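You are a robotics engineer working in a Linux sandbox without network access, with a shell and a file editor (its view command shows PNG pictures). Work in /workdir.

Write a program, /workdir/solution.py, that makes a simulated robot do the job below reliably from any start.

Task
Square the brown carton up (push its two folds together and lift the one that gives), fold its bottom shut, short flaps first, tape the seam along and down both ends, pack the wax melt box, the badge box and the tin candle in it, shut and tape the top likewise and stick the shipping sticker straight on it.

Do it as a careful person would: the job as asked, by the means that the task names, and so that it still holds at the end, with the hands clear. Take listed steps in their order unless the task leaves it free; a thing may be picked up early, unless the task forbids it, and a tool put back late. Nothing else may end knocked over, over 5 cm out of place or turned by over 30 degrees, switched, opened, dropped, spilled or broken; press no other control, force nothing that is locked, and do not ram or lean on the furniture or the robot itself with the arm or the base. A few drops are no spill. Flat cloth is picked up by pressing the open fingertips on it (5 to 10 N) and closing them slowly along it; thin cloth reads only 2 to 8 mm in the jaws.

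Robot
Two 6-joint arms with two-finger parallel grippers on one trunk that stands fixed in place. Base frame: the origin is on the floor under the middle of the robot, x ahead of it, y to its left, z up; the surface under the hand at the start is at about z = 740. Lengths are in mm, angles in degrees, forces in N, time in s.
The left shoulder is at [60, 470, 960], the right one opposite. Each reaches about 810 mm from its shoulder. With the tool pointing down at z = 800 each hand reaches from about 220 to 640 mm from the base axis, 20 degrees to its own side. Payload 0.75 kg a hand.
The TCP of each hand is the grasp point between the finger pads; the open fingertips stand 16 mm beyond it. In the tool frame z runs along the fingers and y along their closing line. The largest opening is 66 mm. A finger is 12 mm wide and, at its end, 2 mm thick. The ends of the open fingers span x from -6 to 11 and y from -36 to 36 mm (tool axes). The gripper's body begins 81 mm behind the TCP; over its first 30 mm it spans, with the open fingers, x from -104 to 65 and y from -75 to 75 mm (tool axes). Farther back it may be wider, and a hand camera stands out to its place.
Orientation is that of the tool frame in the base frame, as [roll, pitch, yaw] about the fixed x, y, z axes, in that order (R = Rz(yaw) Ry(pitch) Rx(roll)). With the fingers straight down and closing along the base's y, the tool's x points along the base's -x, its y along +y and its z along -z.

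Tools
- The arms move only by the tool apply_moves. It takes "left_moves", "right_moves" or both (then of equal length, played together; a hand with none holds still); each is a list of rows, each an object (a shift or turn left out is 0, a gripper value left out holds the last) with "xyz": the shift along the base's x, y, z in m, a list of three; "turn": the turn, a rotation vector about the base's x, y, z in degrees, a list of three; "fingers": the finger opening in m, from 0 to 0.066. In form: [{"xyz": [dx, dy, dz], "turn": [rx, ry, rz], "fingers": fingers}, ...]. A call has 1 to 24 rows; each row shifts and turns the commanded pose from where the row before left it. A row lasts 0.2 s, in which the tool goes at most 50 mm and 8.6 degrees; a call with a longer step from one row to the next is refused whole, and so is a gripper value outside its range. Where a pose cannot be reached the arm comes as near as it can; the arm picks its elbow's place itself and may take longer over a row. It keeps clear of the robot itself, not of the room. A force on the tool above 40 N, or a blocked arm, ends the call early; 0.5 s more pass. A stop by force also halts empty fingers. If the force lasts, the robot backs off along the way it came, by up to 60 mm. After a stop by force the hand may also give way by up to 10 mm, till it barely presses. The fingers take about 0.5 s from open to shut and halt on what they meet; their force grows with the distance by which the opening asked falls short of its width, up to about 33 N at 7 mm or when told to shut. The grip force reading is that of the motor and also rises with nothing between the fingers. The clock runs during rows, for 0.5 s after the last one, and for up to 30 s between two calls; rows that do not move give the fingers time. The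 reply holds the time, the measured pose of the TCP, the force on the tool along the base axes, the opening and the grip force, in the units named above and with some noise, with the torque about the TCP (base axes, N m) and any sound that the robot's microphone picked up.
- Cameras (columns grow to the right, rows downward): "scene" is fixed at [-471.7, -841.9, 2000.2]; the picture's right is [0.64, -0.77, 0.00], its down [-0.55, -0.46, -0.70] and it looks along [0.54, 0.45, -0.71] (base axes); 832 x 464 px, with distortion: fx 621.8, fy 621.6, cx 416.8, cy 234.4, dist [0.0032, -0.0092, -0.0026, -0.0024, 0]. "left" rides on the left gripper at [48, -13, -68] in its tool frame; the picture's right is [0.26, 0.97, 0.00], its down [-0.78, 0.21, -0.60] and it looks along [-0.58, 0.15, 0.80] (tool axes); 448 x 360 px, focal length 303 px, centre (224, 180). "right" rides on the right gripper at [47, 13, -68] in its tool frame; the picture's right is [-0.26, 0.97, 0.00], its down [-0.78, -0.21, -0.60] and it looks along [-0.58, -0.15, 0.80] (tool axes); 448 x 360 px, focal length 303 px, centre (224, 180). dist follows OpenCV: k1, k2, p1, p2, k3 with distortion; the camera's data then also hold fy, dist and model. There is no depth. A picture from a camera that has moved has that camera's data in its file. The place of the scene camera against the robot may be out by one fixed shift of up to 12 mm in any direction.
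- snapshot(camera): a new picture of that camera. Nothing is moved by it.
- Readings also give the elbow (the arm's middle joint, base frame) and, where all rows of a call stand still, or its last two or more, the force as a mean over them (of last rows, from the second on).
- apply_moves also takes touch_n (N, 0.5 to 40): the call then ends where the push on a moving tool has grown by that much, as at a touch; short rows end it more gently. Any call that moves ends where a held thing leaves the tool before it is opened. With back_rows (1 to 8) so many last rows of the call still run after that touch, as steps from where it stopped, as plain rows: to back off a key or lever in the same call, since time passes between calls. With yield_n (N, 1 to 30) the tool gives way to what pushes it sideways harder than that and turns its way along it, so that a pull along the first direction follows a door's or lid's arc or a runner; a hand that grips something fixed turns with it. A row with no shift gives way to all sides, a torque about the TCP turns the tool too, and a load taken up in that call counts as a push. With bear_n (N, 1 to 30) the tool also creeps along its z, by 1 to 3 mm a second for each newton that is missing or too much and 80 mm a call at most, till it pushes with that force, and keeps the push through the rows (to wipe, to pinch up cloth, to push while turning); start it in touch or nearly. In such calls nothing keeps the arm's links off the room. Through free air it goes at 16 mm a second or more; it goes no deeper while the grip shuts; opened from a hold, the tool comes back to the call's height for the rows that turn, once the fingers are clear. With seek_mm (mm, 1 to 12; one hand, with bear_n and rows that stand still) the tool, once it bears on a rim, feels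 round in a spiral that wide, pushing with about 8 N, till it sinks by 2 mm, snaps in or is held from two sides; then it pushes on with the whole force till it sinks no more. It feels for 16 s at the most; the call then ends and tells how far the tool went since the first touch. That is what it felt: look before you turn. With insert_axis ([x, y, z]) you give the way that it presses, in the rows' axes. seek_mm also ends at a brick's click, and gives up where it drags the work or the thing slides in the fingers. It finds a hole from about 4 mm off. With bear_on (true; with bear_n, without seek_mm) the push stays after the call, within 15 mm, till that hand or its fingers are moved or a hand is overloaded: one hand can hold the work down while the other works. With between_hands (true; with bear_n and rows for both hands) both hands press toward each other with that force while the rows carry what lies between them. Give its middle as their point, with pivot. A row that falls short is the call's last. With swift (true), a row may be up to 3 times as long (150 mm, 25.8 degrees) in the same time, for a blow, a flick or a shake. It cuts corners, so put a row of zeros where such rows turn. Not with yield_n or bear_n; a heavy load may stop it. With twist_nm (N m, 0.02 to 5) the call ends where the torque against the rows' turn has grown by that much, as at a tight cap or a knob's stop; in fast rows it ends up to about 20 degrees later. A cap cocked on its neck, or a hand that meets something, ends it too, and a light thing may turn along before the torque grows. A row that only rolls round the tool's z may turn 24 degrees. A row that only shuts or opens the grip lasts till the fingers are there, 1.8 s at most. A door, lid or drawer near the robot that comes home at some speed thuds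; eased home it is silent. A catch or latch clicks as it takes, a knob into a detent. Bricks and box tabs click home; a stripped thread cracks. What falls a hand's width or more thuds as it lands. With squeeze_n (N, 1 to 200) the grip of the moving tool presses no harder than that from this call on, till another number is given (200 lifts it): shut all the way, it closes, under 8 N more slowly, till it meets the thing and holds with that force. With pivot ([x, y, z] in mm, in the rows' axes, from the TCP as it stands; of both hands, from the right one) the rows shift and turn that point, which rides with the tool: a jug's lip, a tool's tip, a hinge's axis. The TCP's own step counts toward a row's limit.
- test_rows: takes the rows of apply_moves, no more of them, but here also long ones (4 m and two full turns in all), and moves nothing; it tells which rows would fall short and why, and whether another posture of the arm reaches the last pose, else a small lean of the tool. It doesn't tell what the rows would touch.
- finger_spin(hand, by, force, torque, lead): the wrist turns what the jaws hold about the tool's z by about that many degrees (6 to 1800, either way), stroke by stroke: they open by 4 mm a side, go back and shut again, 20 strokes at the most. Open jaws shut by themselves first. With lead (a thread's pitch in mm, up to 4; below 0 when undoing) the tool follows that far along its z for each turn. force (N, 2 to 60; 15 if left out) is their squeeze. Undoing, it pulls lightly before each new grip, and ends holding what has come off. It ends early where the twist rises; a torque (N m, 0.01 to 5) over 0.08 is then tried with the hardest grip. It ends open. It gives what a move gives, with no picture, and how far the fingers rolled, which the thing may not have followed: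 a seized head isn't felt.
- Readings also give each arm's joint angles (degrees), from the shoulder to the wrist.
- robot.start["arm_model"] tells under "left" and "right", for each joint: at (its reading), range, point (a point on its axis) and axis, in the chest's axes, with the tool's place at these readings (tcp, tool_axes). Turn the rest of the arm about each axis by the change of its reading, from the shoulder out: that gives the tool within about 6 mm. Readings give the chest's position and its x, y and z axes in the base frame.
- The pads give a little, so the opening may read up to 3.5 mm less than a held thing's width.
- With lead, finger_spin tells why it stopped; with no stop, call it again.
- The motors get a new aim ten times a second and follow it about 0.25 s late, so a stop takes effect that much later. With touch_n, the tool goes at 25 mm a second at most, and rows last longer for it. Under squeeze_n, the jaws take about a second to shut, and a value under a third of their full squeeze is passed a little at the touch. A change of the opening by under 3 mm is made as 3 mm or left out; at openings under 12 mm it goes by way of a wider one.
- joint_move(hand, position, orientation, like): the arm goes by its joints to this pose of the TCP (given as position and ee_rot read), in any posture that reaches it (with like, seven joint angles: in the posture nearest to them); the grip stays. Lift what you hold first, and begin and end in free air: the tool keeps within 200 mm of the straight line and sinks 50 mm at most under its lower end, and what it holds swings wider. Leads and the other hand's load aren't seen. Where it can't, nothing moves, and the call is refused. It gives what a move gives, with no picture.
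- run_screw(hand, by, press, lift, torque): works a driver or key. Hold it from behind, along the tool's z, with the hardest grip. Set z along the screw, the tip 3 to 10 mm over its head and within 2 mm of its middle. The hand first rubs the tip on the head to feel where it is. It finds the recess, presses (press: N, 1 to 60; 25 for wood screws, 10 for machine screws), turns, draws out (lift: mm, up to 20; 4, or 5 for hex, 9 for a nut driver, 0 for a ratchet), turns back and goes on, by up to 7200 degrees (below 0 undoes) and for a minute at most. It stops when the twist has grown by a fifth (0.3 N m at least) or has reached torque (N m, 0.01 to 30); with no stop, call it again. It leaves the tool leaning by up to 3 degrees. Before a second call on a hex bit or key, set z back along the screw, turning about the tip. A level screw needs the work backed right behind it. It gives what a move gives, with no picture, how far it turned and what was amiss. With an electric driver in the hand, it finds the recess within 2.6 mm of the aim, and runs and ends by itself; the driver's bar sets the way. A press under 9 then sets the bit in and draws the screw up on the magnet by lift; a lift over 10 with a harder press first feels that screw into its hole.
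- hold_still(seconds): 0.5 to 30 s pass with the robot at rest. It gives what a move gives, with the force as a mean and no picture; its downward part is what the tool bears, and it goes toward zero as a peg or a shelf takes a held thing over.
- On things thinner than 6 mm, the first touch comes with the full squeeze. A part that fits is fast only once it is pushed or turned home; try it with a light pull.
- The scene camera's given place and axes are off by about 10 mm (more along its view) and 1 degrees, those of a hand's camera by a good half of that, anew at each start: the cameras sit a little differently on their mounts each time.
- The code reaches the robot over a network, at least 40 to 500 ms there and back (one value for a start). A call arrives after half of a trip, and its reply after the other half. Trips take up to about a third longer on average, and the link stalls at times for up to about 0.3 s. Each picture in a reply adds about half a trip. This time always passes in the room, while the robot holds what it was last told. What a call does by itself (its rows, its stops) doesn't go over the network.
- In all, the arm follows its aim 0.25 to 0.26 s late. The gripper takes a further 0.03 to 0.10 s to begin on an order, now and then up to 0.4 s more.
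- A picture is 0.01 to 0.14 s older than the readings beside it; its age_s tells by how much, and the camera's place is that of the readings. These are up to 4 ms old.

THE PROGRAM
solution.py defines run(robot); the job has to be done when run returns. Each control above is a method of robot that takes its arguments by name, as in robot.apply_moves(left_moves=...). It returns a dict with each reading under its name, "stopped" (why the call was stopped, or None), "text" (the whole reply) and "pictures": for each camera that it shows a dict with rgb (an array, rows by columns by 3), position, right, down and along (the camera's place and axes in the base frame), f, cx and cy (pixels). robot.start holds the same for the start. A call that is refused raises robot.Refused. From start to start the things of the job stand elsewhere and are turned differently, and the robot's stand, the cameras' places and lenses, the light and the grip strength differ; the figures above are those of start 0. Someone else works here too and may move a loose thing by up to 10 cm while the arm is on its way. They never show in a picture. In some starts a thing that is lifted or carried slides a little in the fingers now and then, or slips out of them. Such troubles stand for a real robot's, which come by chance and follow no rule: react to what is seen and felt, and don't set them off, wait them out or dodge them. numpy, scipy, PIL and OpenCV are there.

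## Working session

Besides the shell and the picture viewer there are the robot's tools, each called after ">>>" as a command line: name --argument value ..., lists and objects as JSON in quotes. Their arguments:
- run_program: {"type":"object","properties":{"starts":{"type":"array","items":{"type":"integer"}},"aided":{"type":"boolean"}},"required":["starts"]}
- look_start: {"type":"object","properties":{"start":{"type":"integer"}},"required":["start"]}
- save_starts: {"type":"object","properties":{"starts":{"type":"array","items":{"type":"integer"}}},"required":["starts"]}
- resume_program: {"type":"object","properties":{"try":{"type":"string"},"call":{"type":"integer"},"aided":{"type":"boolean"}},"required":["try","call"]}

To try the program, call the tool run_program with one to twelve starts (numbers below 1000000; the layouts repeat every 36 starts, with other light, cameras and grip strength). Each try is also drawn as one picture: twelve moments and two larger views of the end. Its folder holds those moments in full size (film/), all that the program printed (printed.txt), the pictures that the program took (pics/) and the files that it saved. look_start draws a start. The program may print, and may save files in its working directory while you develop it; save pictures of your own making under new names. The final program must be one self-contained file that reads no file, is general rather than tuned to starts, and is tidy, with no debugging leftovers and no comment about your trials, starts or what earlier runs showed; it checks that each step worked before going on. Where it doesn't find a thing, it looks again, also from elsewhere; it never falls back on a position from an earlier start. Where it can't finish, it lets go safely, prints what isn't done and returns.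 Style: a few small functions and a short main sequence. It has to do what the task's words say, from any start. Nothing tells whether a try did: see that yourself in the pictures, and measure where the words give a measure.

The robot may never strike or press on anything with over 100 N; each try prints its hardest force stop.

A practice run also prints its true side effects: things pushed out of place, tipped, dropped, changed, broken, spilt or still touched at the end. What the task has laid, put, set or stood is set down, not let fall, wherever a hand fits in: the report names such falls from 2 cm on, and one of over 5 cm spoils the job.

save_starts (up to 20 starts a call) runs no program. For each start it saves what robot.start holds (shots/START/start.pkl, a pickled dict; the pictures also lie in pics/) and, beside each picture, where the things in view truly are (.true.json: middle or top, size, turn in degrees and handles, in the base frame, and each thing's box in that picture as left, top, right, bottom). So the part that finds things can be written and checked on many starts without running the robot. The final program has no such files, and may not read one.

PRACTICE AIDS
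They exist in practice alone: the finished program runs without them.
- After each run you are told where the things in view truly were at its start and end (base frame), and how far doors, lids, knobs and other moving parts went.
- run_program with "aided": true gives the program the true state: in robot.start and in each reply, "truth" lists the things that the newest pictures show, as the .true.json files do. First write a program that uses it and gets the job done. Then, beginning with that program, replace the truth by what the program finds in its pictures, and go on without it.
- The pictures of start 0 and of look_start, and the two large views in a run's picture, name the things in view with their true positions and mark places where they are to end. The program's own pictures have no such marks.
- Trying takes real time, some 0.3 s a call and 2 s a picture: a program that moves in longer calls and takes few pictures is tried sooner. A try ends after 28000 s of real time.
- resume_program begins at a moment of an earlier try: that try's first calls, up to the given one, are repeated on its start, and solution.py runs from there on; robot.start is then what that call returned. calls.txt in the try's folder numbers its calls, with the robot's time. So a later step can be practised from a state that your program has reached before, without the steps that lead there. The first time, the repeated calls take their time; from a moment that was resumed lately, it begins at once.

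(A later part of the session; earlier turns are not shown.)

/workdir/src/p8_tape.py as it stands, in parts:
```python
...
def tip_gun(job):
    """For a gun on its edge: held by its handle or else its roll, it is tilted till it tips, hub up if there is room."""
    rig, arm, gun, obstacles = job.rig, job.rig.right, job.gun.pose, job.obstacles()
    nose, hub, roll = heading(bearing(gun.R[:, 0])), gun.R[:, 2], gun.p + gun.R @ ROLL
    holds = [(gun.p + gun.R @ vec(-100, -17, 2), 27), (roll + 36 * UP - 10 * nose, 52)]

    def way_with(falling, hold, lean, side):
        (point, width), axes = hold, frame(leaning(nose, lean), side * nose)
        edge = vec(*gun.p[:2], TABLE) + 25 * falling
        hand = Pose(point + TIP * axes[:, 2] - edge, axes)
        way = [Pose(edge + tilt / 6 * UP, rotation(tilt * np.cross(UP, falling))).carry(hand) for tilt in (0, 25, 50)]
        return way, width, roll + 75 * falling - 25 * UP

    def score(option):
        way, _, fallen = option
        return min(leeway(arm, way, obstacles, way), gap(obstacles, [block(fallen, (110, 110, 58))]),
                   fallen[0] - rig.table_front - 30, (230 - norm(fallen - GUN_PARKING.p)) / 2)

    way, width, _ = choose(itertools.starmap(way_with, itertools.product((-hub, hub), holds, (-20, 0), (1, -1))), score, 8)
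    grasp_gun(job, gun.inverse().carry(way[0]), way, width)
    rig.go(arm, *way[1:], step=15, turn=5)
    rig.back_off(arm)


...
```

```bash
cd /workdir && for s in 30 29 2 7; do echo "=========== $s"; sed -n '/==== drop 0/,$p' runs/100_start$s/log.txt | grep -E '====|rouble|tip_gun' | cut -c1-200 | head -30; done; cat tools/dev.py | head -150
```

```text
=========== 30
==== drop 0 at 9 call 80
==== recovered in 20 calls, real 171
==== drop 1 at 7 call 116
==== recovered in 20 calls, real 224
==== drop 2 at 9 call 153
==== recovered in 20 calls, real 298
==== drop 3 at 7 call 189
==== recovered in 20 calls, real 374
=========== 29
==== drop 0 at 12 call 69
==== recovered in 52 calls, real 213
==== drop 1 at 7 call 137
==== recovered in 20 calls, real 280
==== drop 2 at 9 call 174
==== recovered in 21 calls, real 360
==== drop 3 at 11 call 212
==== FAILED the right hand has no proper hold
=========== 2
==== drop 0 at 7 call 73
==== recovered in 20 calls, real 168
==== drop 1 at 9 call 110
==== recovered in 21 calls, real 235
==== drop 2 at 11 call 148
==== FAILED the right hand has no proper hold
=========== 7
==== drop 0 at 11 call 74
==== FAILED the right hand has no proper hold

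# ================================================================ DEV
import resource, pickle, base64, time, traceback, sys
np.set_printoptions(precision=1, suppress=True, linewidth=220)
_LOG=None; SHOTS=[]; TRUTH={}; CALLS=[0]; STATES={}
def log(*a):
    global _LOG
    if _LOG is None: _LOG=open('log.txt','w')
    print(*a,file=_LOG,flush=True)
class Cap(BaseException): pass
class Spy:
    def __init__(s,r): s.r=r; s.start=r.start; s.Refused=r.Refused; s.last=r.start; s.note(r.start)
    def note(s,r):
        s.truth={t['name'].replace('brown carton ',''):t for t in r.get('truth') or []}; TRUTH.update(s.truth)
    def __getattr__(s,n):
        if n.startswith('__'): raise AttributeError(n)
        def f(**k):
            if CALLS[0]>1250: raise Cap()
            try: r=getattr(s.r,n)(**k)
            except s.Refused as e: log('      ! REFUSED',n,str(e)[:120]); raise
            CALLS[0]+=1; s.note(r)
            if n!='snapshot': s.last=r
            s.extra=[l for l in r['text'].split('\n') if not l.startswith(('left_','right_','chest','time','stops so')) and 'joints allow' not in l]
            if n!='snapshot' and s.extra: log('      !',' | '.join(s.extra)[:200])
            return r
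        return f
def _caller(n=1):
    f=sys._getframe(2); names=[]
    while f and len(names)<n:
        if f.f_code.co_name not in('go','grip','move','_move','_move3','<lambda>','<listcomp>','<genexpr>','run','look','_view'): names.append(f.f_code.co_name)
        f=f.f_back
    return '<'.join(names)
I=lambda v:' '.join(str(int(round(x))) for x in v)
F1=lambda v:' '.join('%.1f'%x for x in v)
_m=Rig.move
def _move(s,paths,*a,**k):
    try: _m(s,paths,*a,**k)
    finally:
        for arm in paths: log(f'[{CALLS[0]}]',_caller(),arm.name[0],F1(arm.pose.p),'e',F1(-arm.lag),'F',I(arm.force),'P',I(arm.goal.push),('Mz %.2f roller '%(arm.pose.R[:,2]@arm.torque)+I(on_carton(arm.pose.p+arm.pose.R@arm.tool)) if arm.weight else ''),'op',arm.opening,'q',I(arm.q))
Rig.move=_move
_j=Rig.jump
def _jump(s,arm,q,*a,**k):
    _j(s,arm,q,*a,**k); log(f'[{CALLS[0]}] jump',arm.name[0],I(arm.pose.p),'q',I(arm.q))
Rig.jump=_jump
def _view(s,arm=None):
    name=arm.name if arm else 'scene'; pic=s.robot.snapshot(camera=name)['pictures'][name]; v=View(s,arm,pic); v.truth=dict(s.robot.truth); v.n=CALLS[0]
    cv2.imwrite(f'v{v.n:03d}_{name}.png',pic['rgb'][...,::-1])
    SHOTS.append(dict(n=v.n,cam=name,pic={k:x for k,x in pic.items() if k!='rgb'},q=v.q,truth=v.truth,by=_caller(2),opening=arm.opening if arm else None,poses=[(a.pose.p,a.pose.R) for a in s.arms]))
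    pickle.dump(dict(shots=SHOTS,cal=[(a.offsets,a.shift,tuple(a.mount[:2]),tuple(a.given_mount[:2])) for a in s.arms],scene=s.scene_error,
        tones={(a.name if a else 'scene'):t for a,t in s.table_tones.items()},fingers=[None if a.finger_mask is None else np.packbits(a.finger_mask>0) for a in s.arms]),open('shots.pkl','wb'))
    return v
Rig.view=_view
def true_carton(T):
    ths=[T[n]['now'] if n!='back wall' else 180-T[n]['now'] for n in ('left wall','right wall','back wall') if n in T]
    if not ths: return None
    th=ths[0]; e=vec(cosd(th),0,sind(th)); H=[vec(-105,0,0),vec(105,0,0),vec(105,0,0)+150*e,vec(-105,0,0)+150*e]; M=[];W=[]; fl={}
    for k,n in enumerate(['front','right','back','left']):
        d=unit(H[(k+1)%4]-H[k]); c=(H[k]+H[(k+1)%4])/2+1.75*np.cross([0,1,0],d); key='brown carton' if k==0 else n+' wall'
        if key in T: M.append(c); W.append(T[key]['centre'])
        for end,sg in (('top',1),('bottom',-1)):
            t=T.get(f'{n} {end} flap')
            if t: M.append(c+sg*vec(0,(51,47)[k%2],0)); W.append(t['pivot']); fl[n[0]+end[0]]=round(t['now'])
    if len(M)<3: return None
    M=np.array(M);W=np.array(W); R=Rotation.align_vectors(W-W.mean(0),M-M.mean(0))[0].as_matrix(); c=W.mean(0)-R@M.mean(0)+R@(75*e)
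    return f"{F1(c)} az {bearing(R[:,0]):.1f} uz {R[2,0]:.2f} vz {R[2,1]:.2f} th {th:.0f} "+' '.join(f'{k}={v}' for k,v in fl.items())
def union(views):
    T={}
    for v in views: T.update(v.truth)
    return T
_fc=fit_carton
def fit_carton(views,guesses,*a,**k):
    t=time.time(); c,q=_fc(views,guesses,*a,**k)
    log(f'  ## [{CALLS[0]}] {_caller()} {c.stance} {F1(c[:4])} flaps {I(c[4:8])} q {q:.2f} ({time.time()-t:.0f}s) | true',true_carton(union(views))); return c,q
QS=[]; _bf=best_fit
def best_fit(*a,**k):
    r=_bf(*a,**k); QS.append(r[1]); return r
_loc=Thing.locate
def _locate(s,views,*a,**k):
    QS.clear()
    ok=_loc(s,views,*a,**k); t=union(views).get({'tape gun':'red tape gun','sticker':'label feeder'}.get(s.name,s.name))
    log(f'  ## [{CALLS[0]}] {_caller()} {s.name}',F1([*s.pose.p[:2],bearing(s.pose.R[:,0])]) if ok else 'NOT FOUND',F1(10*np.array(QS[-2:])),'| true',t and (t['centre'],t['yaw'],t['tilt'])); return ok
Thing.locate=_locate
_ti=Trouble.__init__
def _tinit(s,*a): _ti(s,*a); log('  ## TROUBLE',*a)
Trouble.__init__=_tinit
JOB=None
def on_carton(p): c=JOB.carton; d=p-c.at(0,0,0); return vec(d@c.u,d@c.w,d[2])
def true_gun(t,Rg):
    hv=np.array(t['handles'][0])-t['centre']
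    def f(x):
        R=rotation(x)@Rg
        return np.r_[R@vec(-89,-17,0)-hv,np.degrees(np.arccos(R[2,2]))-t['tilt'],x*.1]
    R=rotation(least_squares(f,np.zeros(3)).x)@Rg
    return t['centre']+R@ROLLER,R
_sh=see_hold
def see_hold(job):
    n=len(SHOTS); P=job.rig.right.pose; h=hold=slipped(0,SWIVEL); r=(99,99)
    try: r=_sh(job); h=slipped(*r); return r
    finally:
        T={}
        for s in SHOTS[n:]: T.update(s['truth'])
        g0,g1=P.carry(hold.inverse()),P.carry(h.inverse()); t=T.get('red tape gun')
        log('  ## hold: roller nominal',F1(on_carton(g0.p+g0.R@ROLLER)),'fit',F1(on_carton(g1.p+g1.R@ROLLER)),'raw',F1(r),[round(float(f[1]),2) for f in FITS if len(f[0])==5][-1:],'true',t and (F1(on_carton(true_gun(t,g0.R)[0])),F1(rotvec(g0.R.T@true_gun(t,g0.R)[1]))))
FITS=[]; _fit=fit
def fit(*a,**k):
    r=_fit(*a,**k); FITS.append(r); return r
_it=is_taped
def is_taped(job):
    r=_it(job); log('  ## taped',r); return r
_st=shows_tape
def shows_tape(*a):
    r=_st(*a); log('  ## shows',''.join(str(int(x)) for x in r),''.join(str(int(x)) for x in sum(_st(*a[:-1],t*.03)*1 for t in range(1,10)))); return r
_ip=is_packed
def is_packed(job,good):
    r=_ip(job,good); t=SHOTS[-1]['truth'].get(good.name); log('  ## packed',good.name,r,'q %.2f'%QS[-1],'true',t and (I(on_carton(vec(*t['centre']))),round(t['yaw']-job.carton.angle),t['tilt'])); return r
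_so=sticker_on
def sticker_on(job):
    r=_so(job); t=union(job.views).get('shipping sticker'); log('  ## sticker',r,'q %.2f'%QS[-1],'true',t and (I(on_carton(vec(*t['centre']))),round(t['yaw']-job.carton.angle),t['tilt'])); return r
def enc(o,job):
    if isinstance(o,(Pose,Carton)): return ('@',type(o).__name__,[enc(x,job) for x in o])
    if isinstance(o,Thing): return ('@','thing',o.name)
    if isinstance(o,Arm): return ('@','arm',o.name)
    if isinstance(o,View): return None
    if isinstance(o,list): return [enc(x,job) for x in o]
    if isinstance(o,dict): return ('@','dict',[(enc(k,job),enc(v,job)) for k,v in o.items()])
    if isinstance(o,np.ndarray) and o.size>10000: return ('@','mask',np.packbits(o>0))
    return o
def dec(o,job):
    if isinstance(o,list): return [dec(x,job) for x in o]
    if isinstance(o,tuple) and o and isinstance(o[0],str) and o[0]=='@':
        k,v=o[1:]
        if k=='thing': return [t for t in things(job) if t.name==v][0]
        if k=='arm': return getattr(job.rig,v)
        if k=='dict': return {dec(a,job):dec(b,job) for a,b in v}
        if k=='mask': return np.float32(np.unpackbits(v).reshape(360,448))
        return globals()[k](*[dec(x,job) for x in v])
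    return o
things=lambda job:(*job.goods,job.gun,job.feeder)
def objs(job): return [job,job.rig,*job.rig.arms,*things(job)]
SKIP={'rig','robot','goods','gun','feeder','left','right','arms','views','home','parts','solids','colours','size','period','own_colours','faces','stances','sure'}
def save(job,name):
    import zlib
    STATES[name]=(CALLS[0],base64.b64encode(zlib.compress(pickle.dumps([{k:enc(v,job) for k,v in o.__dict__.items() if k not in SKIP} for o in objs(job)]))).decode())
    pickle.dump(STATES,open('states.pkl','wb'))
def restore(job):
    import zlib
    CALLS[0]=STATE[0]
    for o,d in zip(objs(job),pickle.loads(zlib.decompress(base64.b64decode(STATE[1])))): o.__dict__.update({k:dec(v,job) for k,v in d.items()})
def begin(robot):
    spy=Spy(robot)
```

```bash
cd /workdir && for s in 28 33 7; do echo "== $s"; sed -n '/==== drop 0/,$p' runs/100_start$s/log.txt | grep -v look | sed -n 1,22p | cut -c1-200; done; for s in 2 29; do echo "== $s"; grep -B1 'no proper' runs/100_start$s/log.txt | grep take_hold | cut -c1-200 | head -4; done
```

```text
== 28
==== drop 0 at 11 call 76
[77] jump r 392 -552 1018 q -22 -12 111 15 70 71
[80] jump r 372 -438 1019 q 0 -14 110 10 77 75
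[83] jump r 372 -393 1036 q 13 -7 99 1 88 77
[85] jump r 303 -505 1030 q -21 -57 148 24 42 123
[87] jump r 324 -647 1033 q -54 -24 124 36 64 146
  ## [89] find_gun tape gun 398.6 -527.8 124.7 6.7 3.8 | true ([396.0, -529.0, 789.0], 124.0, 90)
[90] jump r 357 -401 1030 q 13 -10 103 0 87 68
[91] enter r 451.9 -613.4 879.0 e -1.6 -2.9 -3.5 F -2 2 0 P 0 0 0  op 65.8 q -20 18 98 0 65 34
  ## [93] grasp_gun tape gun 398.6 -528.5 124.0 5.1 5.1 | true ([396.0, -529.0, 789.0], 124.0, 90)
[94] grasp_gun r 454.5 -613.6 804.3 e 2.1 -1.7 1.8 F 1 -1 0 P 0 0 0  op 52.8 q -20 25 103 0 52 35
[95] grasp_gun r 453.5 -611.5 754.2 e 1.2 0.4 1.7 F 1 -1 2 P 0 0 0  op 52.8 q -20 31 104 0 45 35
[96] take_hold r 453.4 -611.7 753.8 e 1.0 0.2 1.3 F 0 0 6 P 0 0 0  op 33.6 q -20 31 104 0 45 35
  ## TROUBLE the right hand has no proper hold
[97] strive l 340.7 220.8 1029.9 e 0.7 0.8 -0.1 F 0 0 2 P 0 0 0  op 66.1 q 28 -4 102 25 75 66
[98] strive l 341.0 220.7 1029.4 e 1.0 0.7 -0.6 F 0 0 1 P 0 0 0  op 66.1 q 28 -4 102 25 75 66
[99] strive r 454.5 -610.2 756.2 e 1.2 1.4 2.3 F 3 0 -2 P 0 0 0  op 61.8 q -19 31 104 0 45 36
[100] strive r 454.4 -610.2 756.2 e 1.1 1.4 2.3 F 4 -1 -2 P 0 0 0  op 61.8 q -19 31 104 0 45 36
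[101] strive r 452.8 -609.9 815.1 e -0.3 1.6 1.1 F 0 0 -2 P 0 0 0  op 61.8 q -19 24 103 0 54 36
[102] strive r 452.2 -609.9 855.1 e -0.9 1.5 1.2 F 1 0 -2 P 0 0 0  op 61.8 q -19 20 100 0 61 36
[103] strive r 357.8 -398.6 1030.5 e -2.2 1.4 0.5 F 1 1 -1 P 0 0 0  op 65.8 q 14 -9 103 0 88 69
[104] strive r 357.6 -398.7 1031.2 e -2.4 1.3 1.2 F -1 0 -2 P 0 0 0  op 65.8 q 14 -9 103 0 88 69
== 33
==== drop 0 at 7 call 73
[74] jump r 398 -553 1020 q -21 -5 102 11 80 53
[77] jump r 382 -434 1019 q -2 -16 115 13 69 70
[80] jump r 390 -372 1036 q 16 -3 96 0 87 75
[82] jump r 314 -496 1031 q -34 -26 125 33 81 23
[84] jump r 363 -632 1032 q -58 5 107 52 96 54
  ## [86] find_gun tape gun 425.0 -505.6 -40.9 6.2 3.8 | true ([422.0, -506.0, 789.0], -42.0, 90)
[87] jump r 358 -401 1026 q 14 -10 105 -1 86 53
[88] enter r 351.8 -439.7 883.1 e 0.5 -0.5 0.6 F 0 1 1 P 0 0 0  op 65.8 q 7 -4 128 -2 56 46
  ## [90] grasp_gun tape gun NOT FOUND 4.7 4.7 | true ([422.0, -506.0, 789.0], -42.0, 90)
[91] grasp_gun r 351.9 -439.8 803.9 e 0.6 -0.6 1.4 F 1 -1 0 P 0 0 0  op 52.7 q 7 7 133 -2 39 46
[92] grasp_gun r 350.9 -439.6 751.7 e -0.4 -0.4 -0.8 F 1 1 0 P 0 0 0  op 52.7 q 7 17 134 -2 28 46
[93] take_hold r 350.7 -439.6 751.4 e -0.6 -0.4 -1.1 F 0 0 2 P 0 0 0  op 33.8 q 7 17 134 -2 28 46
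  ## TROUBLE the right hand has no proper hold
[94] strive l 340.2 220.4 1027.2 e 0.2 0.4 -2.8 F -3 2 -1 P 0 0 0  op 66.0 q 28 -4 102 25 75 65
[95] strive l 340.5 220.3 1027.3 e 0.5 0.3 -2.7 F -3 1 0 P 0 0 0  op 66.0 q 28 -4 102 25 75 65
[96] strive r 349.6 -439.6 749.6 e -1.1 0.1 -1.8 F -1 0 1 P 0 0 0  op 61.6 q 7 17 134 -2 28 45
[97] strive r 349.5 -439.6 749.5 e -1.2 0.1 -1.9 F 0 0 2 P 0 0 0  op 61.6 q 7 17 134 -2 28 45
[98] strive r 349.4 -439.0 810.4 e -1.4 0.4 -1.1 F 0 -1 -2 P 0 0 0  op 61.6 q 7 6 133 -2 41 45
[99] strive r 350.4 -439.1 849.9 e -0.4 0.4 -1.5 F 0 0 -1 P 0 0 0  op 61.6 q 7 0 130 -2 49 45
[100] strive r 358.8 -401.3 1029.8 e -1.2 -1.3 -0.2 F 0 -1 -1 P 0 0 0  op 65.8 q 14 -10 104 -2 86 51
[101] strive r 358.8 -401.5 1030.6 e -1.2 -1.5 0.6 F 0 0 -2 P 0 0 0  op 65.8 q 14 -10 104 -2 86 51
== 7
==== drop 0 at 11 call 74
[75] jump r 395 -554 1022 q -23 -13 111 14 69 71
[78] jump r 394 -478 1023 q -9 -16 113 12 68 76
[81] jump r 413 -423 1039 q 9 -8 101 -2 77 96
[83] jump r 309 -528 1036 q -34 -57 151 40 41 103
[85] jump r 347 -678 1035 q -60 -15 120 46 66 120
  ## [87] find_gun tape gun 430.5 -560.9 147.9 6.7 3.9 | true ([431.0, -562.0, 789.0], 147.0, 90)
[88] jump r 359 -401 1031 q 5 0 95 11 100 38
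[89] enter r 505.5 -611.5 881.0 e -3.5 0.9 -2.5 F -4 2 -1 P 0 0 0  op 65.5 q -19 41 60 3 97 14
  ## [91] grasp_gun tape gun 429.8 -561.4 146.8 5.5 5.2 | true ([431.0, -562.0, 789.0], 147.0, 90)
[92] grasp_gun r 506.2 -615.3 804.3 e -1.0 -0.8 0.9 F 1 0 1 P 0 0 0  op 52.7 q -20 47 65 3 87 13
[93] grasp_gun r 506.6 -615.5 753.0 e -0.6 -1.0 -0.5 F 0 0 1 P 0 0 0  op 52.7 q -20 52 66 3 81 13
[94] take_hold r 506.4 -614.9 752.0 e -0.7 -0.4 -1.5 F -1 1 4 P 0 0 0  op 33.8 q -20 52 66 4 81 13
  ## TROUBLE the right hand has no proper hold
[95] strive l 339.7 220.1 1030.2 e -0.3 0.1 0.2 F 0 3 -1 P 0 0 0  op 66.0 q 63 -6 109 138 -72 81
[96] strive l 339.9 219.9 1030.4 e -0.1 -0.1 0.4 F -1 2 -1 P 0 0 0  op 66.0 q 63 -6 109 138 -72 81
[97] strive r 506.4 -614.7 751.9 e -0.0 0.2 0.0 F 4 -1 -2 P 0 0 0  op 61.6 q -20 52 66 4 81 13
[98] strive r 506.4 -614.7 752.0 e -0.0 0.2 0.1 F 3 -2 -1 P 0 0 0  op 61.6 q -20 52 66 4 81 13
[99] strive r 522.6 -624.9 808.3 e -0.7 1.3 -0.0 F 0 1 -2 P 0 0 0  op 61.6 q -20 51 57 3 91 13
[100] strive r 522.5 -626.4 847.1 e -0.7 -0.2 -1.3 F 0 -1 -3 P 0 0 0  op 61.6 q -20 48 54 3 97 13
[101] strive r 361.4 -399.2 1031.4 e 1.4 0.8 1.4 F 3 1 1 P 0 0 0  op 65.8 q 5 0 95 11 100 40
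[102] strive r 360.7 -399.3 1031.5 e 0.7 0.7 1.5 F 2 0 0 P 0 0 0  op 65.8 q 5 0 95 11 100 40
== 2
[168] take_hold r 440.3 -594.4 753.1 e 1.0 -0.8 0.6 F 1 0 7 P 0 0 0  op 34.7 q -16 29 109 -2 45 35
[193] take_hold r 436.4 -596.1 750.9 e -1.1 -0.6 -1.6 F 0 -1 3 P 0 0 0  op 34.3 q -17 29 109 -2 45 35
[218] take_hold r 434.2 -599.9 751.5 e 0.1 -2.1 -1.0 F -1 0 2 P 0 0 0  op 34.7 q -17 29 110 -2 44 37
[243] take_hold r 429.0 -599.5 750.7 e -0.7 0.1 -1.8 F 2 -1 2 P 0 0 0  op 34.3 q -18 28 111 -2 44 38
== 29
[232] take_hold r 452.8 -619.7 751.8 e 0.2 0.1 -0.7 F 0 -1 6 P 0 0 0  op 33.8 q -20 32 104 -1 45 35
[257] take_hold r 450.3 -620.9 752.4 e -0.4 -0.2 -0.1 F 2 0 1 P 0 0 0  op 33.8 q -20 31 104 -1 45 35
[282] take_hold r 449.3 -622.6 752.3 e 1.4 -1.1 -0.2 F 0 1 6 P 0 0 0  op 33.8 q -20 31 104 -1 45 36
[307] take_hold r 447.2 -623.4 752.6 e 0.5 -0.6 0.1 F 1 0 8 P 0 0 0  op 33.8 q -21 31 105 -1 44 37
```

```bash
cd /workdir && cat src/p4_things.py | sed -n 1,140p; sed -n 1,80p src/p5_job.py
```

```text
# ---------------------------------------------------------------- finding things

COLOURS = {  # log(red / green) and log(green / blue), against those of the table
    "table": (0, 0), "white": (-.05, -.12), "wall": (-.2, -.08), "card": (.17, .23), "tape": (.38, .6),
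    "red": (.95, .06), "yellow": (.18, .85), "pink": (.55, -.3), "rose": (.25, -.2), "teal": (-.55, -.14)}
WHITE, CARD = ("white", "wall"), ("card", "tape")
TABLE_GRID = np.stack(np.meshgrid(np.arange(170., 700, 4), np.arange(-850., 460, 4), [TABLE], indexing="ij"), -1)[:, :, 0]


def tones(view):
    """For each pixel its two colour ratios and its brightness."""
    r, g, b = np.moveaxis(np.log(cv2.GaussianBlur(view.rgb.astype("f4"), (0, 0), .6) + 4), -1, 0)
    return np.dstack([r - g, g - b, np.maximum(np.maximum(r, g), b)])


def sample(image, pixels, outside=0):
    return map_coordinates(image, [pixels[..., 1], pixels[..., 0]], order=1, cval=outside)


def table_tone(views):
    seen = np.vstack([np.stack([sample(layer, view.project(TABLE_GRID[::4, ::4])).ravel()
                                for layer in np.moveaxis(tones(view), -1, 0)], -1) for view in views])
    seen = seen[(seen[:, 2] > 0) & (abs(seen[:, 0] - .04) < .12) & (abs(seen[:, 1] - .11) < .12)]
    return np.median(seen[seen[:, 2] > np.percentile(seen[:, 2], 90) - .25], axis=0)


@lru_cache(maxsize=12)
def paint(view):
    """How far each pixel belongs to each colour, and how reddish, light and dark (as the robot and the feeder) it is."""
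    tone = np.float32(tones(view) - view.rig.table_tones[view.arm])
    far = np.stack([norm(tone[..., :2] - np.float32(colour), axis=-1) for colour in COLOURS.values()])
    share = np.exp((far.min(0) - far) / .06)
    layers = dict(zip(COLOURS, share / share.sum(0)))
    grey = layers["table"] + layers["white"] + layers["wall"]
    dark = np.clip((-.5 - .7 * (1 - grey) - tone[..., 2]) / .35, 0, 1)
    glaring = (tone[..., 2] > 0) & (tone[..., 0] < .2)
    layers["yellow"] = np.maximum(layers["yellow"], glaring * np.clip((tone[..., 1] - tone[..., 0] - .08) / .1, 0, 1))
    layers.update(dark=dark, light=tone[..., 2], redness=tone[..., 0])
    return {name: np.int16(1000 * values) for name, values in layers.items()}


def layer(view, *names):
    return sum(np.float32(paint(view)[name]) for name in names) / 1000


def masks(view, colours):
    """Where the colours show, with the print on them filled in, and where the robot or the floor spoils the view."""
    dark = layer(view, "dark")
    hidden = np.float32(cv2.blur(dark, (3, 3)) > .45)
    if "dark" in colours:
        return dark, 0 * hidden
    shown = layer(view, *colours) * (1 - dark)
    if "table" in colours:
        return shown, hidden
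    if "card" in colours:  # the floor may be as brown: an edge against it is of use, but is not missed
        return shown, np.maximum(hidden, .2 * view.short_of(view.rig.table_front))
    if "white" in colours:
        shown = np.clip((shown - .25) / .35, 0, 1)
        return np.maximum(shown, binary_fill_holes(shown > .5)), view.arm.finger_mask if view.arm else hidden
    return np.maximum(shown, binary_fill_holes(shown > .5) & (dark + layer(view, "card") * (1 - dark) < .5)), hidden


def outline(view, parts):
    """Marks along the parts' outer contour (as blends of two corners, with normals), and the area inside it."""
    height, width = view.rgb.shape[:2]
    inside, marks, first = np.zeros((height, width), np.uint8), [], 0
    for part in parts:
        corners = view.project(part)
        hull = cv2.convexHull(corners.astype("f4"), returnPoints=False)[:, 0]
        cv2.fillConvexPoly(inside, np.int32(np.clip(corners[hull], -3000, 3000) * 16), 1, shift=4)
        for a, b in zip(hull, np.roll(hull, -1)):
            edge = corners[b] - corners[a]
            count = int(min(norm(edge) / 5 + .7, 60))
            marks += [(first + a, first + b, (k + .5) / count, *unit([edge[1], -edge[0]])) for k in range(count)]
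        first += len(part)
    marks = np.reshape(marks, (-1, 5))
    beyond = mark_pixels(view, parts, marks) + 2.5 * marks[:, 3:]
    return marks[sample(inside, beyond, 1) == 0], inside


def mark_pixels(view, parts, marks):
    corners, blend = np.vstack(parts), marks[:, 2:3]
    return view.project(corners[marks[:, 0].astype(int)] * (1 - blend) + corners[marks[:, 1].astype(int)] * blend)


def find_edges(view, parts, shown, hidden, reach):
    """Searches across the contour for the colour's edge: the marks that found it, where, and how many could."""
    marks, inside = outline(view, parts)
    start, normals = mark_pixels(view, parts, marks), marks[:, 3:]
    reach = max(2, round(reach * view.focal[0] / norm(parts[0].mean(0) - view.camera.p)))
    steps = np.arange(-reach - 2, reach + 2.1, .5)
    line = start[:, None] + steps[:, None] * normals[:, None]
    value, blocked = sample(shown, line), sample(hidden, line, 1) > .3
    blocked = blocked[:, :-8] | blocked[:, 4:-4] | blocked[:, 8:]
    drop = (value[:, :-8] - value[:, 8:] + value[:, 2:-6] - value[:, 6:-2]) * ~blocked
    best = np.argmax(drop * (1 - .3 * abs(steps[4:-4]) / reach), axis=1)
    near = drop ** 2 * (drop > 0) * (abs(np.arange(drop.shape[1]) - best[:, None]) <= 3)
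    edge = start + normals * (near @ steps[4:-4] / (near.sum(1) + 1e-9))[:, None]
    found = drop[np.arange(len(drop)), best] > .8
    could = ~blocked[:, 2 * reach] & (found | (sample(hidden, start) < .1))
    area = (inside > 0) & (hidden < .3)
    return marks[found], edge[found], (could.sum(), found.sum(), area.sum(), shown[area].sum())


def fit(shape, guess, doubt, views, colours, reaches=(20, 12, 7, 4, 2.5)):
    """The numbers that lay shape(numbers) on the colours' outline in all views, and how well it lies (0 to 1)."""
    layers = [masks(view, colours) for view in views]
    guess, doubt, errors = vec(*guess), vec(*doubt), np.zeros(len(guess))

    def misses(errors):
        parts = shape(guess + errors * doubt)
        off = np.concatenate([((mark_pixels(view, parts, marks) - edges) * marks[:, 3:]).sum(1)
                              for view, (marks, edges, _) in zip(views, found)])
        scale = max(.7, reach / 5)
        return np.r_[np.sign(off) * scale * np.sqrt(np.log1p((off / scale) ** 2)), errors]

    for reach in reaches:
        parts = shape(guess + errors * doubt)
        found = [find_edges(view, parts, *pair, reach) for view, pair in zip(views, layers)]
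        errors = least_squares(misses, errors, max_nfev=8).x
    could, did, area, filled = np.sum([counts for _, _, counts in found], axis=0)
    return guess + errors * doubt, did / (could + 10) * np.sqrt(filled / (area + 1))


def best_fit(shape, guesses, doubt, views, colours):
    rough = [fit(shape, guess, doubt, views, colours, (30, 20, 12, 5)) for guess in guesses]
    return fit(shape, max(rough, key=lambda result: result[1])[0], doubt, views, colours, (7, 4, 2.5))


def votes(views, colours, height):
    """For each place of the grid, at that height, the share of the views that show the colours there."""
    total, counts = 0, .5
    for view in views:
        shown, hidden = masks(view, colours)
        pixels = view.project(TABLE_GRID + height * UP)
        open_view = sample(hidden, pixels, 1) < .1
        total, counts = total + open_view * sample(shown, pixels), counts + open_view
    return np.float32(total / counts)



# ---------------------------------------------------------------- looking

def look(rig, arm, eye, target, rolls=range(0, 360, 20)):
    """Aims the arm's camera from eye at target, with the nearest of the rolls; gives its picture, if it can."""
    level = frame(target - eye, np.cross(target - eye, UP))
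    cameras = [Pose(eye, level @ rotation(roll * UP) @ rotation(-6 * X)) for roll in rolls]
    poses = [camera.carry(arm.mount.inverse()) for camera in cameras]
    options = [q for pose in poses for q in arm.postures(pose) if arm.follow([pose], q)[0] > 8]
    if not options:
        return []
    rig.jump(arm, min(options, key=lambda q: abs(q - arm.q).max()))
    return [rig.view(arm)]


def look_over_table(rig, x=340):
    views = []
    for arm, y in zip(rig.arms[:1] * 2 + rig.arms[1:] * 2, (30, 280, -220, -520)):
        views += look(rig, arm, vec(x, y, 1130), vec(420, y, TABLE))
    return views + [rig.view()]


def find_leaflet(rig):
    views = [rig.view()]
    for aside, aim in ((420, -150), (250, -150), (300, 50), (300, -350)):
        for arm in rig.arms:
            views += look(rig, arm, vec(300, aside * arm.side - 100, 1150), vec(700, aim, 850), [0])
        with suppress(Trouble):
            spots = calibrate(rig, views)
            if len(spots) > 10:
                return views, np.median(spots, axis=0)
    raise Trouble("there is no print in view to calibrate the cameras on")


def survey(rig):
    """Calibrates the arms and cameras on the leaflet's print; gives pictures of the whole table."""
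    views, leaflet = find_leaflet(rig)
    for arm in rig.arms:
        for back, aside, height, roll in ((380, 60, 1100, 0), (400, 130, 1200, 90), (330, 200, 1060, 180),
                                          (380, 100, 1030, 270), (300, 260, 1130, 45), (420, 220, 1090, -70)):
            eye = vec(max(leaflet[0] - back, 280), np.clip(leaflet[1], -200, 0) + aside * arm.side, height)
            views += look(rig, arm, eye, leaflet, [roll - 20, roll, roll + 20])
        views += look(rig, arm, arm.home + 100 * UP, vec(400, -100, TABLE))
    table = look_over_table(rig)
    calibrate(rig, views + table)
    for arm in (None, *rig.arms):
        own = [view for view in views + table if view.arm is arm]
        rig.table_tones[arm] = table_tone(own)
        if arm:
            arm.finger_mask = np.float32(cv2.blur(np.min([layer(view, "dark") for view in own], axis=0), (7, 7)) > .15)
    table += [view for view in views if view.arm and view.camera.R[2, 2] < -.6]
    rig.table_front, rig.table_left = table_edges(table)
    return table


class Job:
    """The robot and what it knows of the things on the table."""

    def __init__(self, robot):
        self.rig = Rig(robot)
        self.goods = (Thing("wax melt box", ("yellow",), (100, 52, 32)),
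                      Thing("badge box", ("pink", "rose"), (75, 50, 28)),
                      Thing("tin candle", ("teal",), (54, 54, 36), 45, [drum(15 * UP, 27, 6)]))
        self.gun = Thing("tape gun", ("red",), (306, 125, 58), 360, [GUN_HUB, GUN_HANDLE], sure=.48, also=("pink",),
                         fallen=[WRONG_FACE, NOSE_UP, NOSE_DOWN])
        sticker = block(vec(-26, 0, 37.5), (114, 76, .2))
        self.feeder = Thing("sticker", WHITE, (118, 120, 75), 180, [sticker], [sticker, block(ZERO, (118, 120, 75))], .55)
        self.packed, self.carton, self.guesses, self.views, self.gun_place = [], None, [], [], None

    def obstacles(self, but=None):
        """What a hand must keep clear of when it takes a thing."""
        things = [thing for thing in (self.feeder, *self.goods) if thing is not but and thing not in self.packed]
        solids = [solid for thing in things for solid in placed(thing.pose, thing.solids)]
        return cKDTree(cloud(solids + self.carton.parts()))

    def room(self, slabs):
        """How far the slabs keep from the label feeder and the tape gun."""
        solids = [solid for thing in (self.feeder, self.gun) for solid in placed(thing.pose, thing.solids)]
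        return gap(cKDTree(cloud(solids)), slabs)
```

```bash
cd /workdir && sed -i 's/holds = \[(gun.p + gun.R @ vec(-100, -17, 2), 27)/holds = [(gun.p + gun.R @ vec(-100, -17, 2), 34)/' src/p8_tape.py && grep -n "holds = " src/p8_tape.py && tools/bd x=x14
```

```text
77:    holds = [(gun.p + gun.R @ vec(-100, -17, 2), 34), (roll + 36 * UP - 10 * nose, 52)]
```

>>> run_program --starts '[28,33,29,2,7]' --aided true

```text
start 28: the program ran to its end; ended at 385 s after 257 calls; force stops 1, the hardest at 40 N; side effects: none; picture: runs/101_start28/film.png
truly, at the start (base frame, mm): wax melt box middle [441.0, 173.0, 756.0], turned 15.0 degrees; brown carton inside top [419.0, 8.0, 818.0], turned -114.0 degrees; badge box middle [280.0, 281.0, 754.0], turned -30.0 degrees; tin candle middle [431.0, 325.0, 758.0], turned -141.0 degrees; shipping sticker middle [521.0, 297.0, 815.0], turned -92.0 degrees; brown carton back bottom flap middle [317.0, -110.0, 751.0], turned to 0.0 degrees (shut 90.0, open 0.0); label feeder middle [547.0, 296.0, 777.0], turned -92.0 degrees; brown carton left bottom flap middle [395.0, 52.0, 748.0], turned to 0.0 degrees (shut 90.0, open 0.0); brown carton right bottom flap middle [308.0, -139.0, 744.0], turned to -0.0 degrees (shut 90.0, open 0.0); brown carton front bottom flap middle [379.0, 26.0, 742.0], turned to 0.0 degrees (shut 90.0, open 0.0); brown carton back wall middle [398.0, -147.0, 751.0], turned to 178.0 degrees (shut 90.0, open 0.0); brown carton right wall middle [385.0, -174.0, 744.0], turned to 2.0 degrees (shut 90.0, open 0.0); brown carton left wall middle [472.0, 17.0, 748.0], turned to 2.0 degrees (shut 90.0, open 0.0); brown carton back top flap middle [479.0, -183.0, 751.0],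 turned to 0.0 degrees (shut 90.0, open 0.0); brown carton right top flap middle [463.0, -209.0, 744.0], turned to -0.0 degrees (shut 90.0, open 0.0); brown carton front top flap middle [541.0, -47.0, 742.0], turned to 0.0 degrees (shut 90.0, open 0.0)
truly, at the end (base frame, mm): brown carton middle [460.0, -10.0, 742.0], turned -114.0 degrees; wax melt box middle [441.0, 173.0, 756.0], turned 15.0 degrees; brown carton inside top [419.0, 8.0, 818.0], turned -114.0 degrees; badge box middle [280.0, 281.0, 754.0], turned -30.0 degrees; tin candle middle [431.0, 325.0, 758.0], turned -141.0 degrees; shipping sticker middle [521.0, 297.0, 815.0], turned -92.0 degrees; red tape gun middle [416.0, -648.0, 769.0], turned 5.0 degrees; label feeder middle [547.0, 296.0, 777.0], turned -92.0 degrees; brown carton left bottom flap middle [395.0, 52.0, 748.0], turned to 0.0 degrees (shut 90.0, open 0.0); brown carton front bottom flap middle [379.0, 26.0, 742.0], turned to 0.0 degrees (shut 90.0, open 0.0); brown carton left wall middle [472.0, 17.0, 748.0], turned to 2.0 degrees (shut 90.0, open 0.0)
truly, parts that move: brown carton back bottom flap turns from 90 (shut) to 0 (open) degrees: 0 at the start, 0 to 0 on the way, 0 at the end; brown carton left bottom flap turns from 90 (shut) to 0 (open) degrees: 0 at the start, 0 to 0 on the way, 0 at the end; brown carton right bottom flap turns from 90 (shut) to 0 (open) degrees: -0 at the start, -0 to -0 on the way, -0 at the end; brown carton front bottom flap turns from 90 (shut) to 0 (open) degrees: 0 at the start, 0 to 0 on the way, 0 at the end; brown carton back wall turns from 90 (shut) to 0 (open) degrees: 178 at the start, 178 to 178 on the way, 178 at the end; brown carton right wall turns from 90 (shut) to 0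 (open) degrees: 2 at the start, 2 to 2 on the way, 2 at the end; brown carton left wall turns from 90 (shut) to 0 (open) degrees: 2 at the start, 2 to 2 on the way, 2 at the end; brown carton back top flap turns from 90 (shut) to 0 (open) degrees: 0 at the start, 0 to 0 on the way, 0 at the end

start 33: the program ran to its end; ended at 427 s after 286 calls; force stops 0; side effects: none; picture: runs/101_start33/film.png
truly, at the start (base frame, mm): brown carton middle [469.0, -5.0, 742.0], turned -90.0 degrees; wax melt box middle [469.0, 180.0, 756.0], turned 0.0 degrees; brown carton inside top [424.0, -5.0, 818.0], turned -90.0 degrees; badge box middle [612.0, 133.0, 754.0], turned 179.0 degrees; tin candle middle [457.0, 272.0, 758.0], turned 40.0 degrees; shipping sticker middle [554.0, 290.0, 815.0], turned -90.0 degrees; brown carton front bottom flap middle [380.0, -5.0, 742.0], turned to 0.0 degrees (shut 90.0, open 0.0); brown carton back bottom flap middle [380.0, -155.0, 751.0], turned to 0.0 degrees (shut 90.0, open 0.0); brown carton left bottom flap middle [384.0, 25.0, 748.0], turned to 0.0 degrees (shut 90.0, open 0.0); label feeder middle [580.0, 290.0, 777.0], turned -90.0 degrees; brown carton right bottom flap middle [384.0, -185.0, 744.0], turned to -0.0 degrees (shut 90.0, open 0.0); brown carton left wall middle [469.0, 25.0, 748.0], turned to 2.0 degrees (shut 90.0, open 0.0); brown carton back wall middle [469.0, -155.0, 751.0], turned to 178.0 degrees (shut 90.0, open 0.0); brown carton right wall middle [469.0, -185.0, 744.0], turned to 2.0 degrees (shut 90.0, open 0.0); brown carton left top flap middle [554.0, 25.0, 748.0], turned to 0.0 degrees (shut 90.0, open 0.0); brown carton front top flap middle [558.0, -5.0, 742.0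], turned to 0.0 degrees (shut 90.0, open 0.0)
truly, at the end (base frame, mm): brown carton middle [469.0, -5.0, 742.0], turned -90.0 degrees; wax melt box middle [469.0, 180.0, 756.0], turned 0.0 degrees; brown carton inside top [424.0, -5.0, 818.0], turned -90.0 degrees; badge box middle [612.0, 133.0, 754.0], turned 179.0 degrees; tin candle middle [457.0, 272.0, 758.0], turned 40.0 degrees; shipping sticker middle [554.0, 290.0, 815.0], turned -90.0 degrees; red tape gun middle [419.0, -646.0, 769.0], turned 6.0 degrees; label feeder middle [580.0, 290.0, 777.0], turned -90.0 degrees; brown carton left bottom flap middle [384.0, 25.0, 748.0], turned to 0.0 degrees (shut 90.0, open 0.0); brown carton left wall middle [469.0, 25.0, 748.0], turned to 2.0 degrees (shut 90.0, open 0.0); brown carton front bottom flap middle [380.0, -5.0, 742.0], turned to 0.0 degrees (shut 90.0, open 0.0); brown carton left top flap middle [554.0, 25.0, 748.0], turned to 0.0 degrees (shut 90.0, open 0.0)
truly, parts that move: brown carton front bottom flap turns from 90 (shut) to 0 (open) degrees: 0 at the start, 0 to 0 on the way, 0 at the end; brown carton back bottom flap turns from 90 (shut) to 0 (open) degrees: 0 at the start, 0 to 0 on the way, 0 at the end; brown carton left bottom flap turns from 90 (shut) to 0 (open) degrees: 0 at the start, 0 to 0 on the way, 0 at the end; brown carton right bottom flap turns from 90 (shut) to 0 (open) degrees: -0 at the start, -0 to -0 on the way, -0 at the end; brown carton left wall turns from 90 (shut) to 0 (open) degrees: 2 at the start, 2 to 2 on the way, 2 at the end; brown carton back wall turns from 90 (shut) to 0 (open) degrees: 178 at the start, 178 to 178 on the way, 178 at the end; brown carton right wall turns from 90 (shut)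 to 0 (open) degrees: 2 at the start, 2 to 2 on the way, 2 at the end; brown carton left top flap turns from 90 (shut) to 0 (open) degrees: 0 at the start, 0 to 0 on the way, 0 at the end

start 29: the program ran to its end; ended at 429 s after 285 calls; force stops 0; side effects: none; picture: runs/101_start29/film.png
truly, at the start (base frame, mm): brown carton middle [443.0, -78.0, 742.0], turned -84.0 degrees; wax melt box middle [407.0, 100.0, 756.0], turned 14.0 degrees; brown carton inside top [398.0, -83.0, 818.0], turned -84.0 degrees; badge box middle [318.0, 274.0, 754.0], turned 171.0 degrees; tin candle middle [458.0, 287.0, 758.0], turned 96.0 degrees; shipping sticker middle [554.0, 240.0, 815.0], turned -90.0 degrees; brown carton left bottom flap middle [355.0, -57.0, 748.0], turned to 0.0 degrees (shut 90.0, open 0.0); brown carton front bottom flap middle [354.0, -87.0, 742.0], turned to 0.0 degrees (shut 90.0, open 0.0); brown carton left wall middle [440.0, -48.0, 748.0], turned to 2.0 degrees (shut 90.0, open 0.0); brown carton back bottom flap middle [370.0, -236.0, 751.0], turned to 0.0 degrees (shut 90.0, open 0.0); brown carton back wall middle [458.0, -227.0, 751.0], turned to 178.0 degrees (shut 90.0, open 0.0); brown carton right bottom flap middle [377.0, -266.0, 744.0], turned to -0.0 degrees (shut 90.0, open 0.0); brown carton left top flap middle [524.0, -39.0, 748.0], turned to 0.0 degrees (shut 90.0, open 0.0); brown carton front top flap middle [531.0, -69.0, 742.0], turned to 0.0 degrees (shut 90.0, open 0.0); brown carton right wall middle [461.0, -257.0, 744.0], turned to 2.0 degrees (shut 90.0, open 0.0); brown carton back top flap middle [547.0, -218.0, 751.0], turned to 0.0 degrees (shut 90.0, open 0.0)
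truly, at the end (base frame, mm): brown carton middle [447.0, -57.0, 742.0], turned -88.0 degrees; wax melt box middle [407.0, 100.0, 756.0], turned 14.0 degrees; brown carton inside top [402.0, -59.0, 818.0], turned -88.0 degrees; badge box middle [318.0, 274.0, 754.0], turned 171.0 degrees; tin candle middle [458.0, 287.0, 758.0], turned 96.0 degrees; shipping sticker middle [554.0, 240.0, 815.0], turned -90.0 degrees; red tape gun middle [423.0, -648.0, 769.0], turned 5.0 degrees; label feeder middle [580.0, 240.0, 777.0], turned -90.0 degrees; brown carton right bottom flap middle [369.0, -240.0, 745.0], turned to 0.3 degrees (shut 90.0, open 0.0); brown carton left bottom flap middle [361.0, -30.0, 748.0], turned to 0.1 degrees (shut 90.0, open 0.0); brown carton left wall middle [446.0, -27.0, 748.0], turned to 2.0 degrees (shut 90.0, open 0.0); brown carton back bottom flap middle [364.0, -210.0, 751.0], turned to 0.1 degrees (shut 90.0, open 0.0)
truly, parts that move: brown carton left bottom flap turns from 90 (shut) to 0 (open) degrees: 0 at the start, 0 to 0.1 on the way, 0.1 at the end; brown carton front bottom flap turns from 90 (shut) to 0 (open) degrees: 0 at the start, 0 to 0 on the way, 0 at the end; brown carton left wall turns from 90 (shut) to 0 (open) degrees: 2 at the start, 2 to 2 on the way, 2 at the end; brown carton back bottom flap turns from 90 (shut) to 0 (open) degrees: 0 at the start, 0 to 0.1 on the way, 0.1 at the end; brown carton back wall turns from 90 (shut) to 0 (open) degrees: 178 at the start, 178 to 178 on the way, 178 at the end; brown carton right bottom flap turns from 90 (shut) to 0 (open) degrees: -0 at the start, -0 to 0.3 on the way, 0.3 at the end; brown carton left top flap turns from 90 (shut) to 0 (open) degrees: 0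 at the start, 0 to 0 on the way, 0 at the end; brown carton front top flap turns from 90 (shut) to 0 (open) degrees: 0 at the start, 0 to 0 on the way, 0 at the end

start 2: the program ran to its end; ended at 625 s after 393 calls; force stops 1, the hardest at 40 N; side effects: none; picture: runs/101_start2/film.png
truly, at the start (base frame, mm): wax melt box middle [347.0, 303.0, 756.0], turned -123.0 degrees; brown carton inside top [416.0, -90.0, 818.0], turned -90.0 degrees; badge box middle [337.0, 145.0, 754.0], turned 98.0 degrees; tin candle middle [448.0, 152.0, 758.0], turned -129.0 degrees; shipping sticker middle [539.0, 179.0, 815.0], turned -92.0 degrees; label feeder middle [565.0, 177.0, 777.0], turned -92.0 degrees; brown carton left bottom flap middle [375.0, -60.0, 748.0], turned to 0.0 degrees (shut 90.0, open 0.0); brown carton front bottom flap middle [371.0, -90.0, 742.0], turned to 0.0 degrees (shut 90.0, open 0.0); brown carton back bottom flap middle [372.0, -240.0, 751.0], turned to 0.0 degrees (shut 90.0, open 0.0); brown carton left wall middle [460.0, -60.0, 748.0], turned to 2.0 degrees (shut 90.0, open 0.0); brown carton right bottom flap middle [376.0, -270.0, 744.0], turned to -0.0 degrees (shut 90.0, open 0.0); brown carton back wall middle [461.0, -240.0, 751.0], turned to 178.0 degrees (shut 90.0, open 0.0); brown carton right wall middle [461.0, -270.0, 744.0], turned to 2.0 degrees (shut 90.0, open 0.0); brown carton left top flap middle [545.0, -60.0, 748.0], turned to 0.0 degrees (shut 90.0, open 0.0); brown carton front top flap middle [549.0, -90.0, 742.0], turned to 0.0 degrees (shut 90.0, open 0.0); brown carton back top flap middle [550.0, -240.0, 751.0], turned to 0.0 degrees (shut 90.0, open 0.0)
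truly, at the end (base frame, mm): wax melt box middle [347.0, 303.0, 756.0], turned -123.0 degrees; brown carton inside top [416.0, -84.0, 818.0], turned -89.0 degrees; badge box middle [337.0, 145.0, 754.0], turned 98.0 degrees; tin candle middle [448.0, 152.0, 758.0], turned -129.0 degrees; shipping sticker middle [539.0, 179.0, 815.0], turned -92.0 degrees; red tape gun middle [347.0, -443.0, 817.0], turned 32.0 degrees; brown carton right bottom flap middle [378.0, -264.0, 744.0], turned to -0.0 degrees (shut 90.0, open 0.0); brown carton back bottom flap middle [374.0, -234.0, 751.0], turned to 0.0 degrees (shut 90.0, open 0.0); brown carton right wall middle [463.0, -263.0, 744.0], turned to 2.0 degrees (shut 90.0, open 0.0); label feeder middle [565.0, 177.0, 777.0], turned -92.0 degrees; brown carton back wall middle [463.0, -233.0, 751.0], turned to 178.0 degrees (shut 90.0, open 0.0); brown carton right top flap middle [548.0, -262.0, 744.0], turned to -0.0 degrees (shut 90.0, open 0.0); brown carton back top flap middle [551.0, -232.0, 751.0], turned to 0.0 degrees (shut 90.0, open 0.0); brown carton left bottom flap middle [375.0, -54.0, 748.0], turned to 0.0 degrees (shut 90.0, open 0.0); brown carton left wall middle [460.0, -53.0, 748.0], turned to 2.0 degrees (shut 90.0, open 0.0); brown carton front bottom flap middle [372.0, -84.0, 742.0], turned to 0.0 degrees (shut 90.0, open 0.0)
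truly, parts that move: brown carton left bottom flap turns from 90 (shut) to 0 (open) degrees: 0 at the start, 0 to 0 on the way, 0 at the end; brown carton front bottom flap turns from 90 (shut) to 0 (open) degrees: 0 at the start, 0 to 0 on the way, 0 at the end; brown carton back bottom flap turns from 90 (shut) to 0 (open) degrees: 0 at the start, 0 to 0 on the way, 0 at the end; brown carton left wall turns from 90 (shut) to 0 (open) degrees: 2 at the start, 2 to 2 on the way, 2 at the end; brown carton right bottom flap turns from 90 (shut) to 0 (open) degrees: -0 at the start, -0 to -0 on the way, -0 at the end; brown carton back wall turns from 90 (shut) to 0 (open) degrees: 178 at the start, 178 to 178 on the way, 178 at the end; brown carton right wall turns from 90 (shut) to 0 (open) degrees: 2 at the start, 2 to 2 on the way, 2 at the end; brown carton left top flap turns from 90 (shut) to 0 (open) degrees: 0 at the start, 0 to 0 on the way, 0 at the end

start 7: the program ran to its end; ended at 555 s after 374 calls; force stops 0; side effects: none; picture: runs/101_start7/film.png
truly, at the start (base frame, mm): brown carton middle [341.0, -198.0, 742.0], turned -76.0 degrees; wax melt box middle [359.0, -6.0, 756.0], turned -37.0 degrees; brown carton inside top [298.0, -210.0, 818.0], turned -76.0 degrees; badge box middle [331.0, 99.0, 754.0], turned -168.0 degrees; tin candle middle [223.0, -14.0, 758.0], turned -96.0 degrees; shipping sticker middle [446.0, 142.0, 815.0], turned -72.0 degrees; brown carton back top flap middle [464.0, -321.0, 751.0], turned to 0.0 degrees (shut 90.0, open 0.0); brown carton back wall middle [378.0, -344.0, 751.0], turned to 178.0 degrees (shut 90.0, open 0.0); label feeder middle [470.0, 150.0, 777.0], turned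 -72.0 degrees; brown carton back bottom flap middle [292.0, -366.0, 751.0], turned to 0.0 degrees (shut 90.0, open 0.0); brown carton front top flap middle [427.0, -176.0, 742.0], turned to 0.0 degrees (shut 90.0, open 0.0); leaflet middle [698.0, -257.0, 873.0], turned -90.0 degrees; brown carton left top flap middle [416.0, -148.0, 748.0], turned to 0.0 degrees (shut 90.0, open 0.0); brown carton left wall middle [333.0, -169.0, 748.0], turned to 2.0 degrees (shut 90.0, open 0.0); brown carton front bottom flap middle [255.0, -221.0, 742.0], turned to 0.0 degrees (shut 90.0, open 0.0); brown carton left bottom flap middle [251.0, -190.0, 748.0], turned to 0.0 degrees (shut 90.0, open 0.0)
truly, at the end (base frame, mm): brown carton middle [350.0, -166.0, 742.0], turned -89.0 degrees; wax melt box middle [359.0, -6.0, 756.0], turned -37.0 degrees; brown carton inside top [305.0, -167.0, 818.0], turned -89.0 degrees; badge box middle [331.0, 99.0, 754.0], turned -168.0 degrees; tin candle middle [223.0, -14.0, 758.0], turned -96.0 degrees; shipping sticker middle [446.0, 142.0, 815.0], turned -72.0 degrees; red tape gun middle [420.0, -655.0, 769.0], turned 6.0 degrees; label feeder middle [470.0, 150.0, 777.0], turned -72.0 degrees; brown carton back wall middle [353.0, -316.0, 751.0], turned to 178.0 degrees (shut 90.0, open 0.0); brown carton back top flap middle [442.0, -314.0, 751.0], turned to 0.1 degrees (shut 90.0, open 0.0); brown carton back bottom flap middle [264.0, -318.0, 751.0], turned to -0.5 degrees (shut 90.0, open 0.0)
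truly, parts that move: brown carton back top flap turns from 90 (shut) to 0 (open) degrees: 0 at the start, 0 to 0.1 on the way, 0.1 at the end; brown carton back wall turns from 90 (shut) to 0 (open) degrees: 178 at the start, 178 to 178 on the way, 178 at the end; brown carton back bottom flap turns from 90 (shut) to 0 (open) degrees: 0 at the start, -0.6 to 0 on the way, -0.5 at the end; brown carton front top flap turns from 90 (shut) to 0 (open) degrees: 0 at the start, 0 to 0.9 on the way, 0.9 at the end; brown carton left top flap turns from 90 (shut) to 0 (open) degrees: 0 at the start, -0.5 to 0 on the way, -0.5 at the end; brown carton left wall turns from 90 (shut) to 0 (open) degrees: 2 at the start, 2 to 2 on the way, 2 at the end; brown carton front bottom flap turns from 90 (shut) to 0 (open) degrees: 0 at the start, 0 to 0.2 on the way, 0.2 at the end; brown carton left bottom flap turns from 90 (shut) to 0 (open) degrees: 0 at the start, -0.3 to 0 on the way, -0.3 at the end
```

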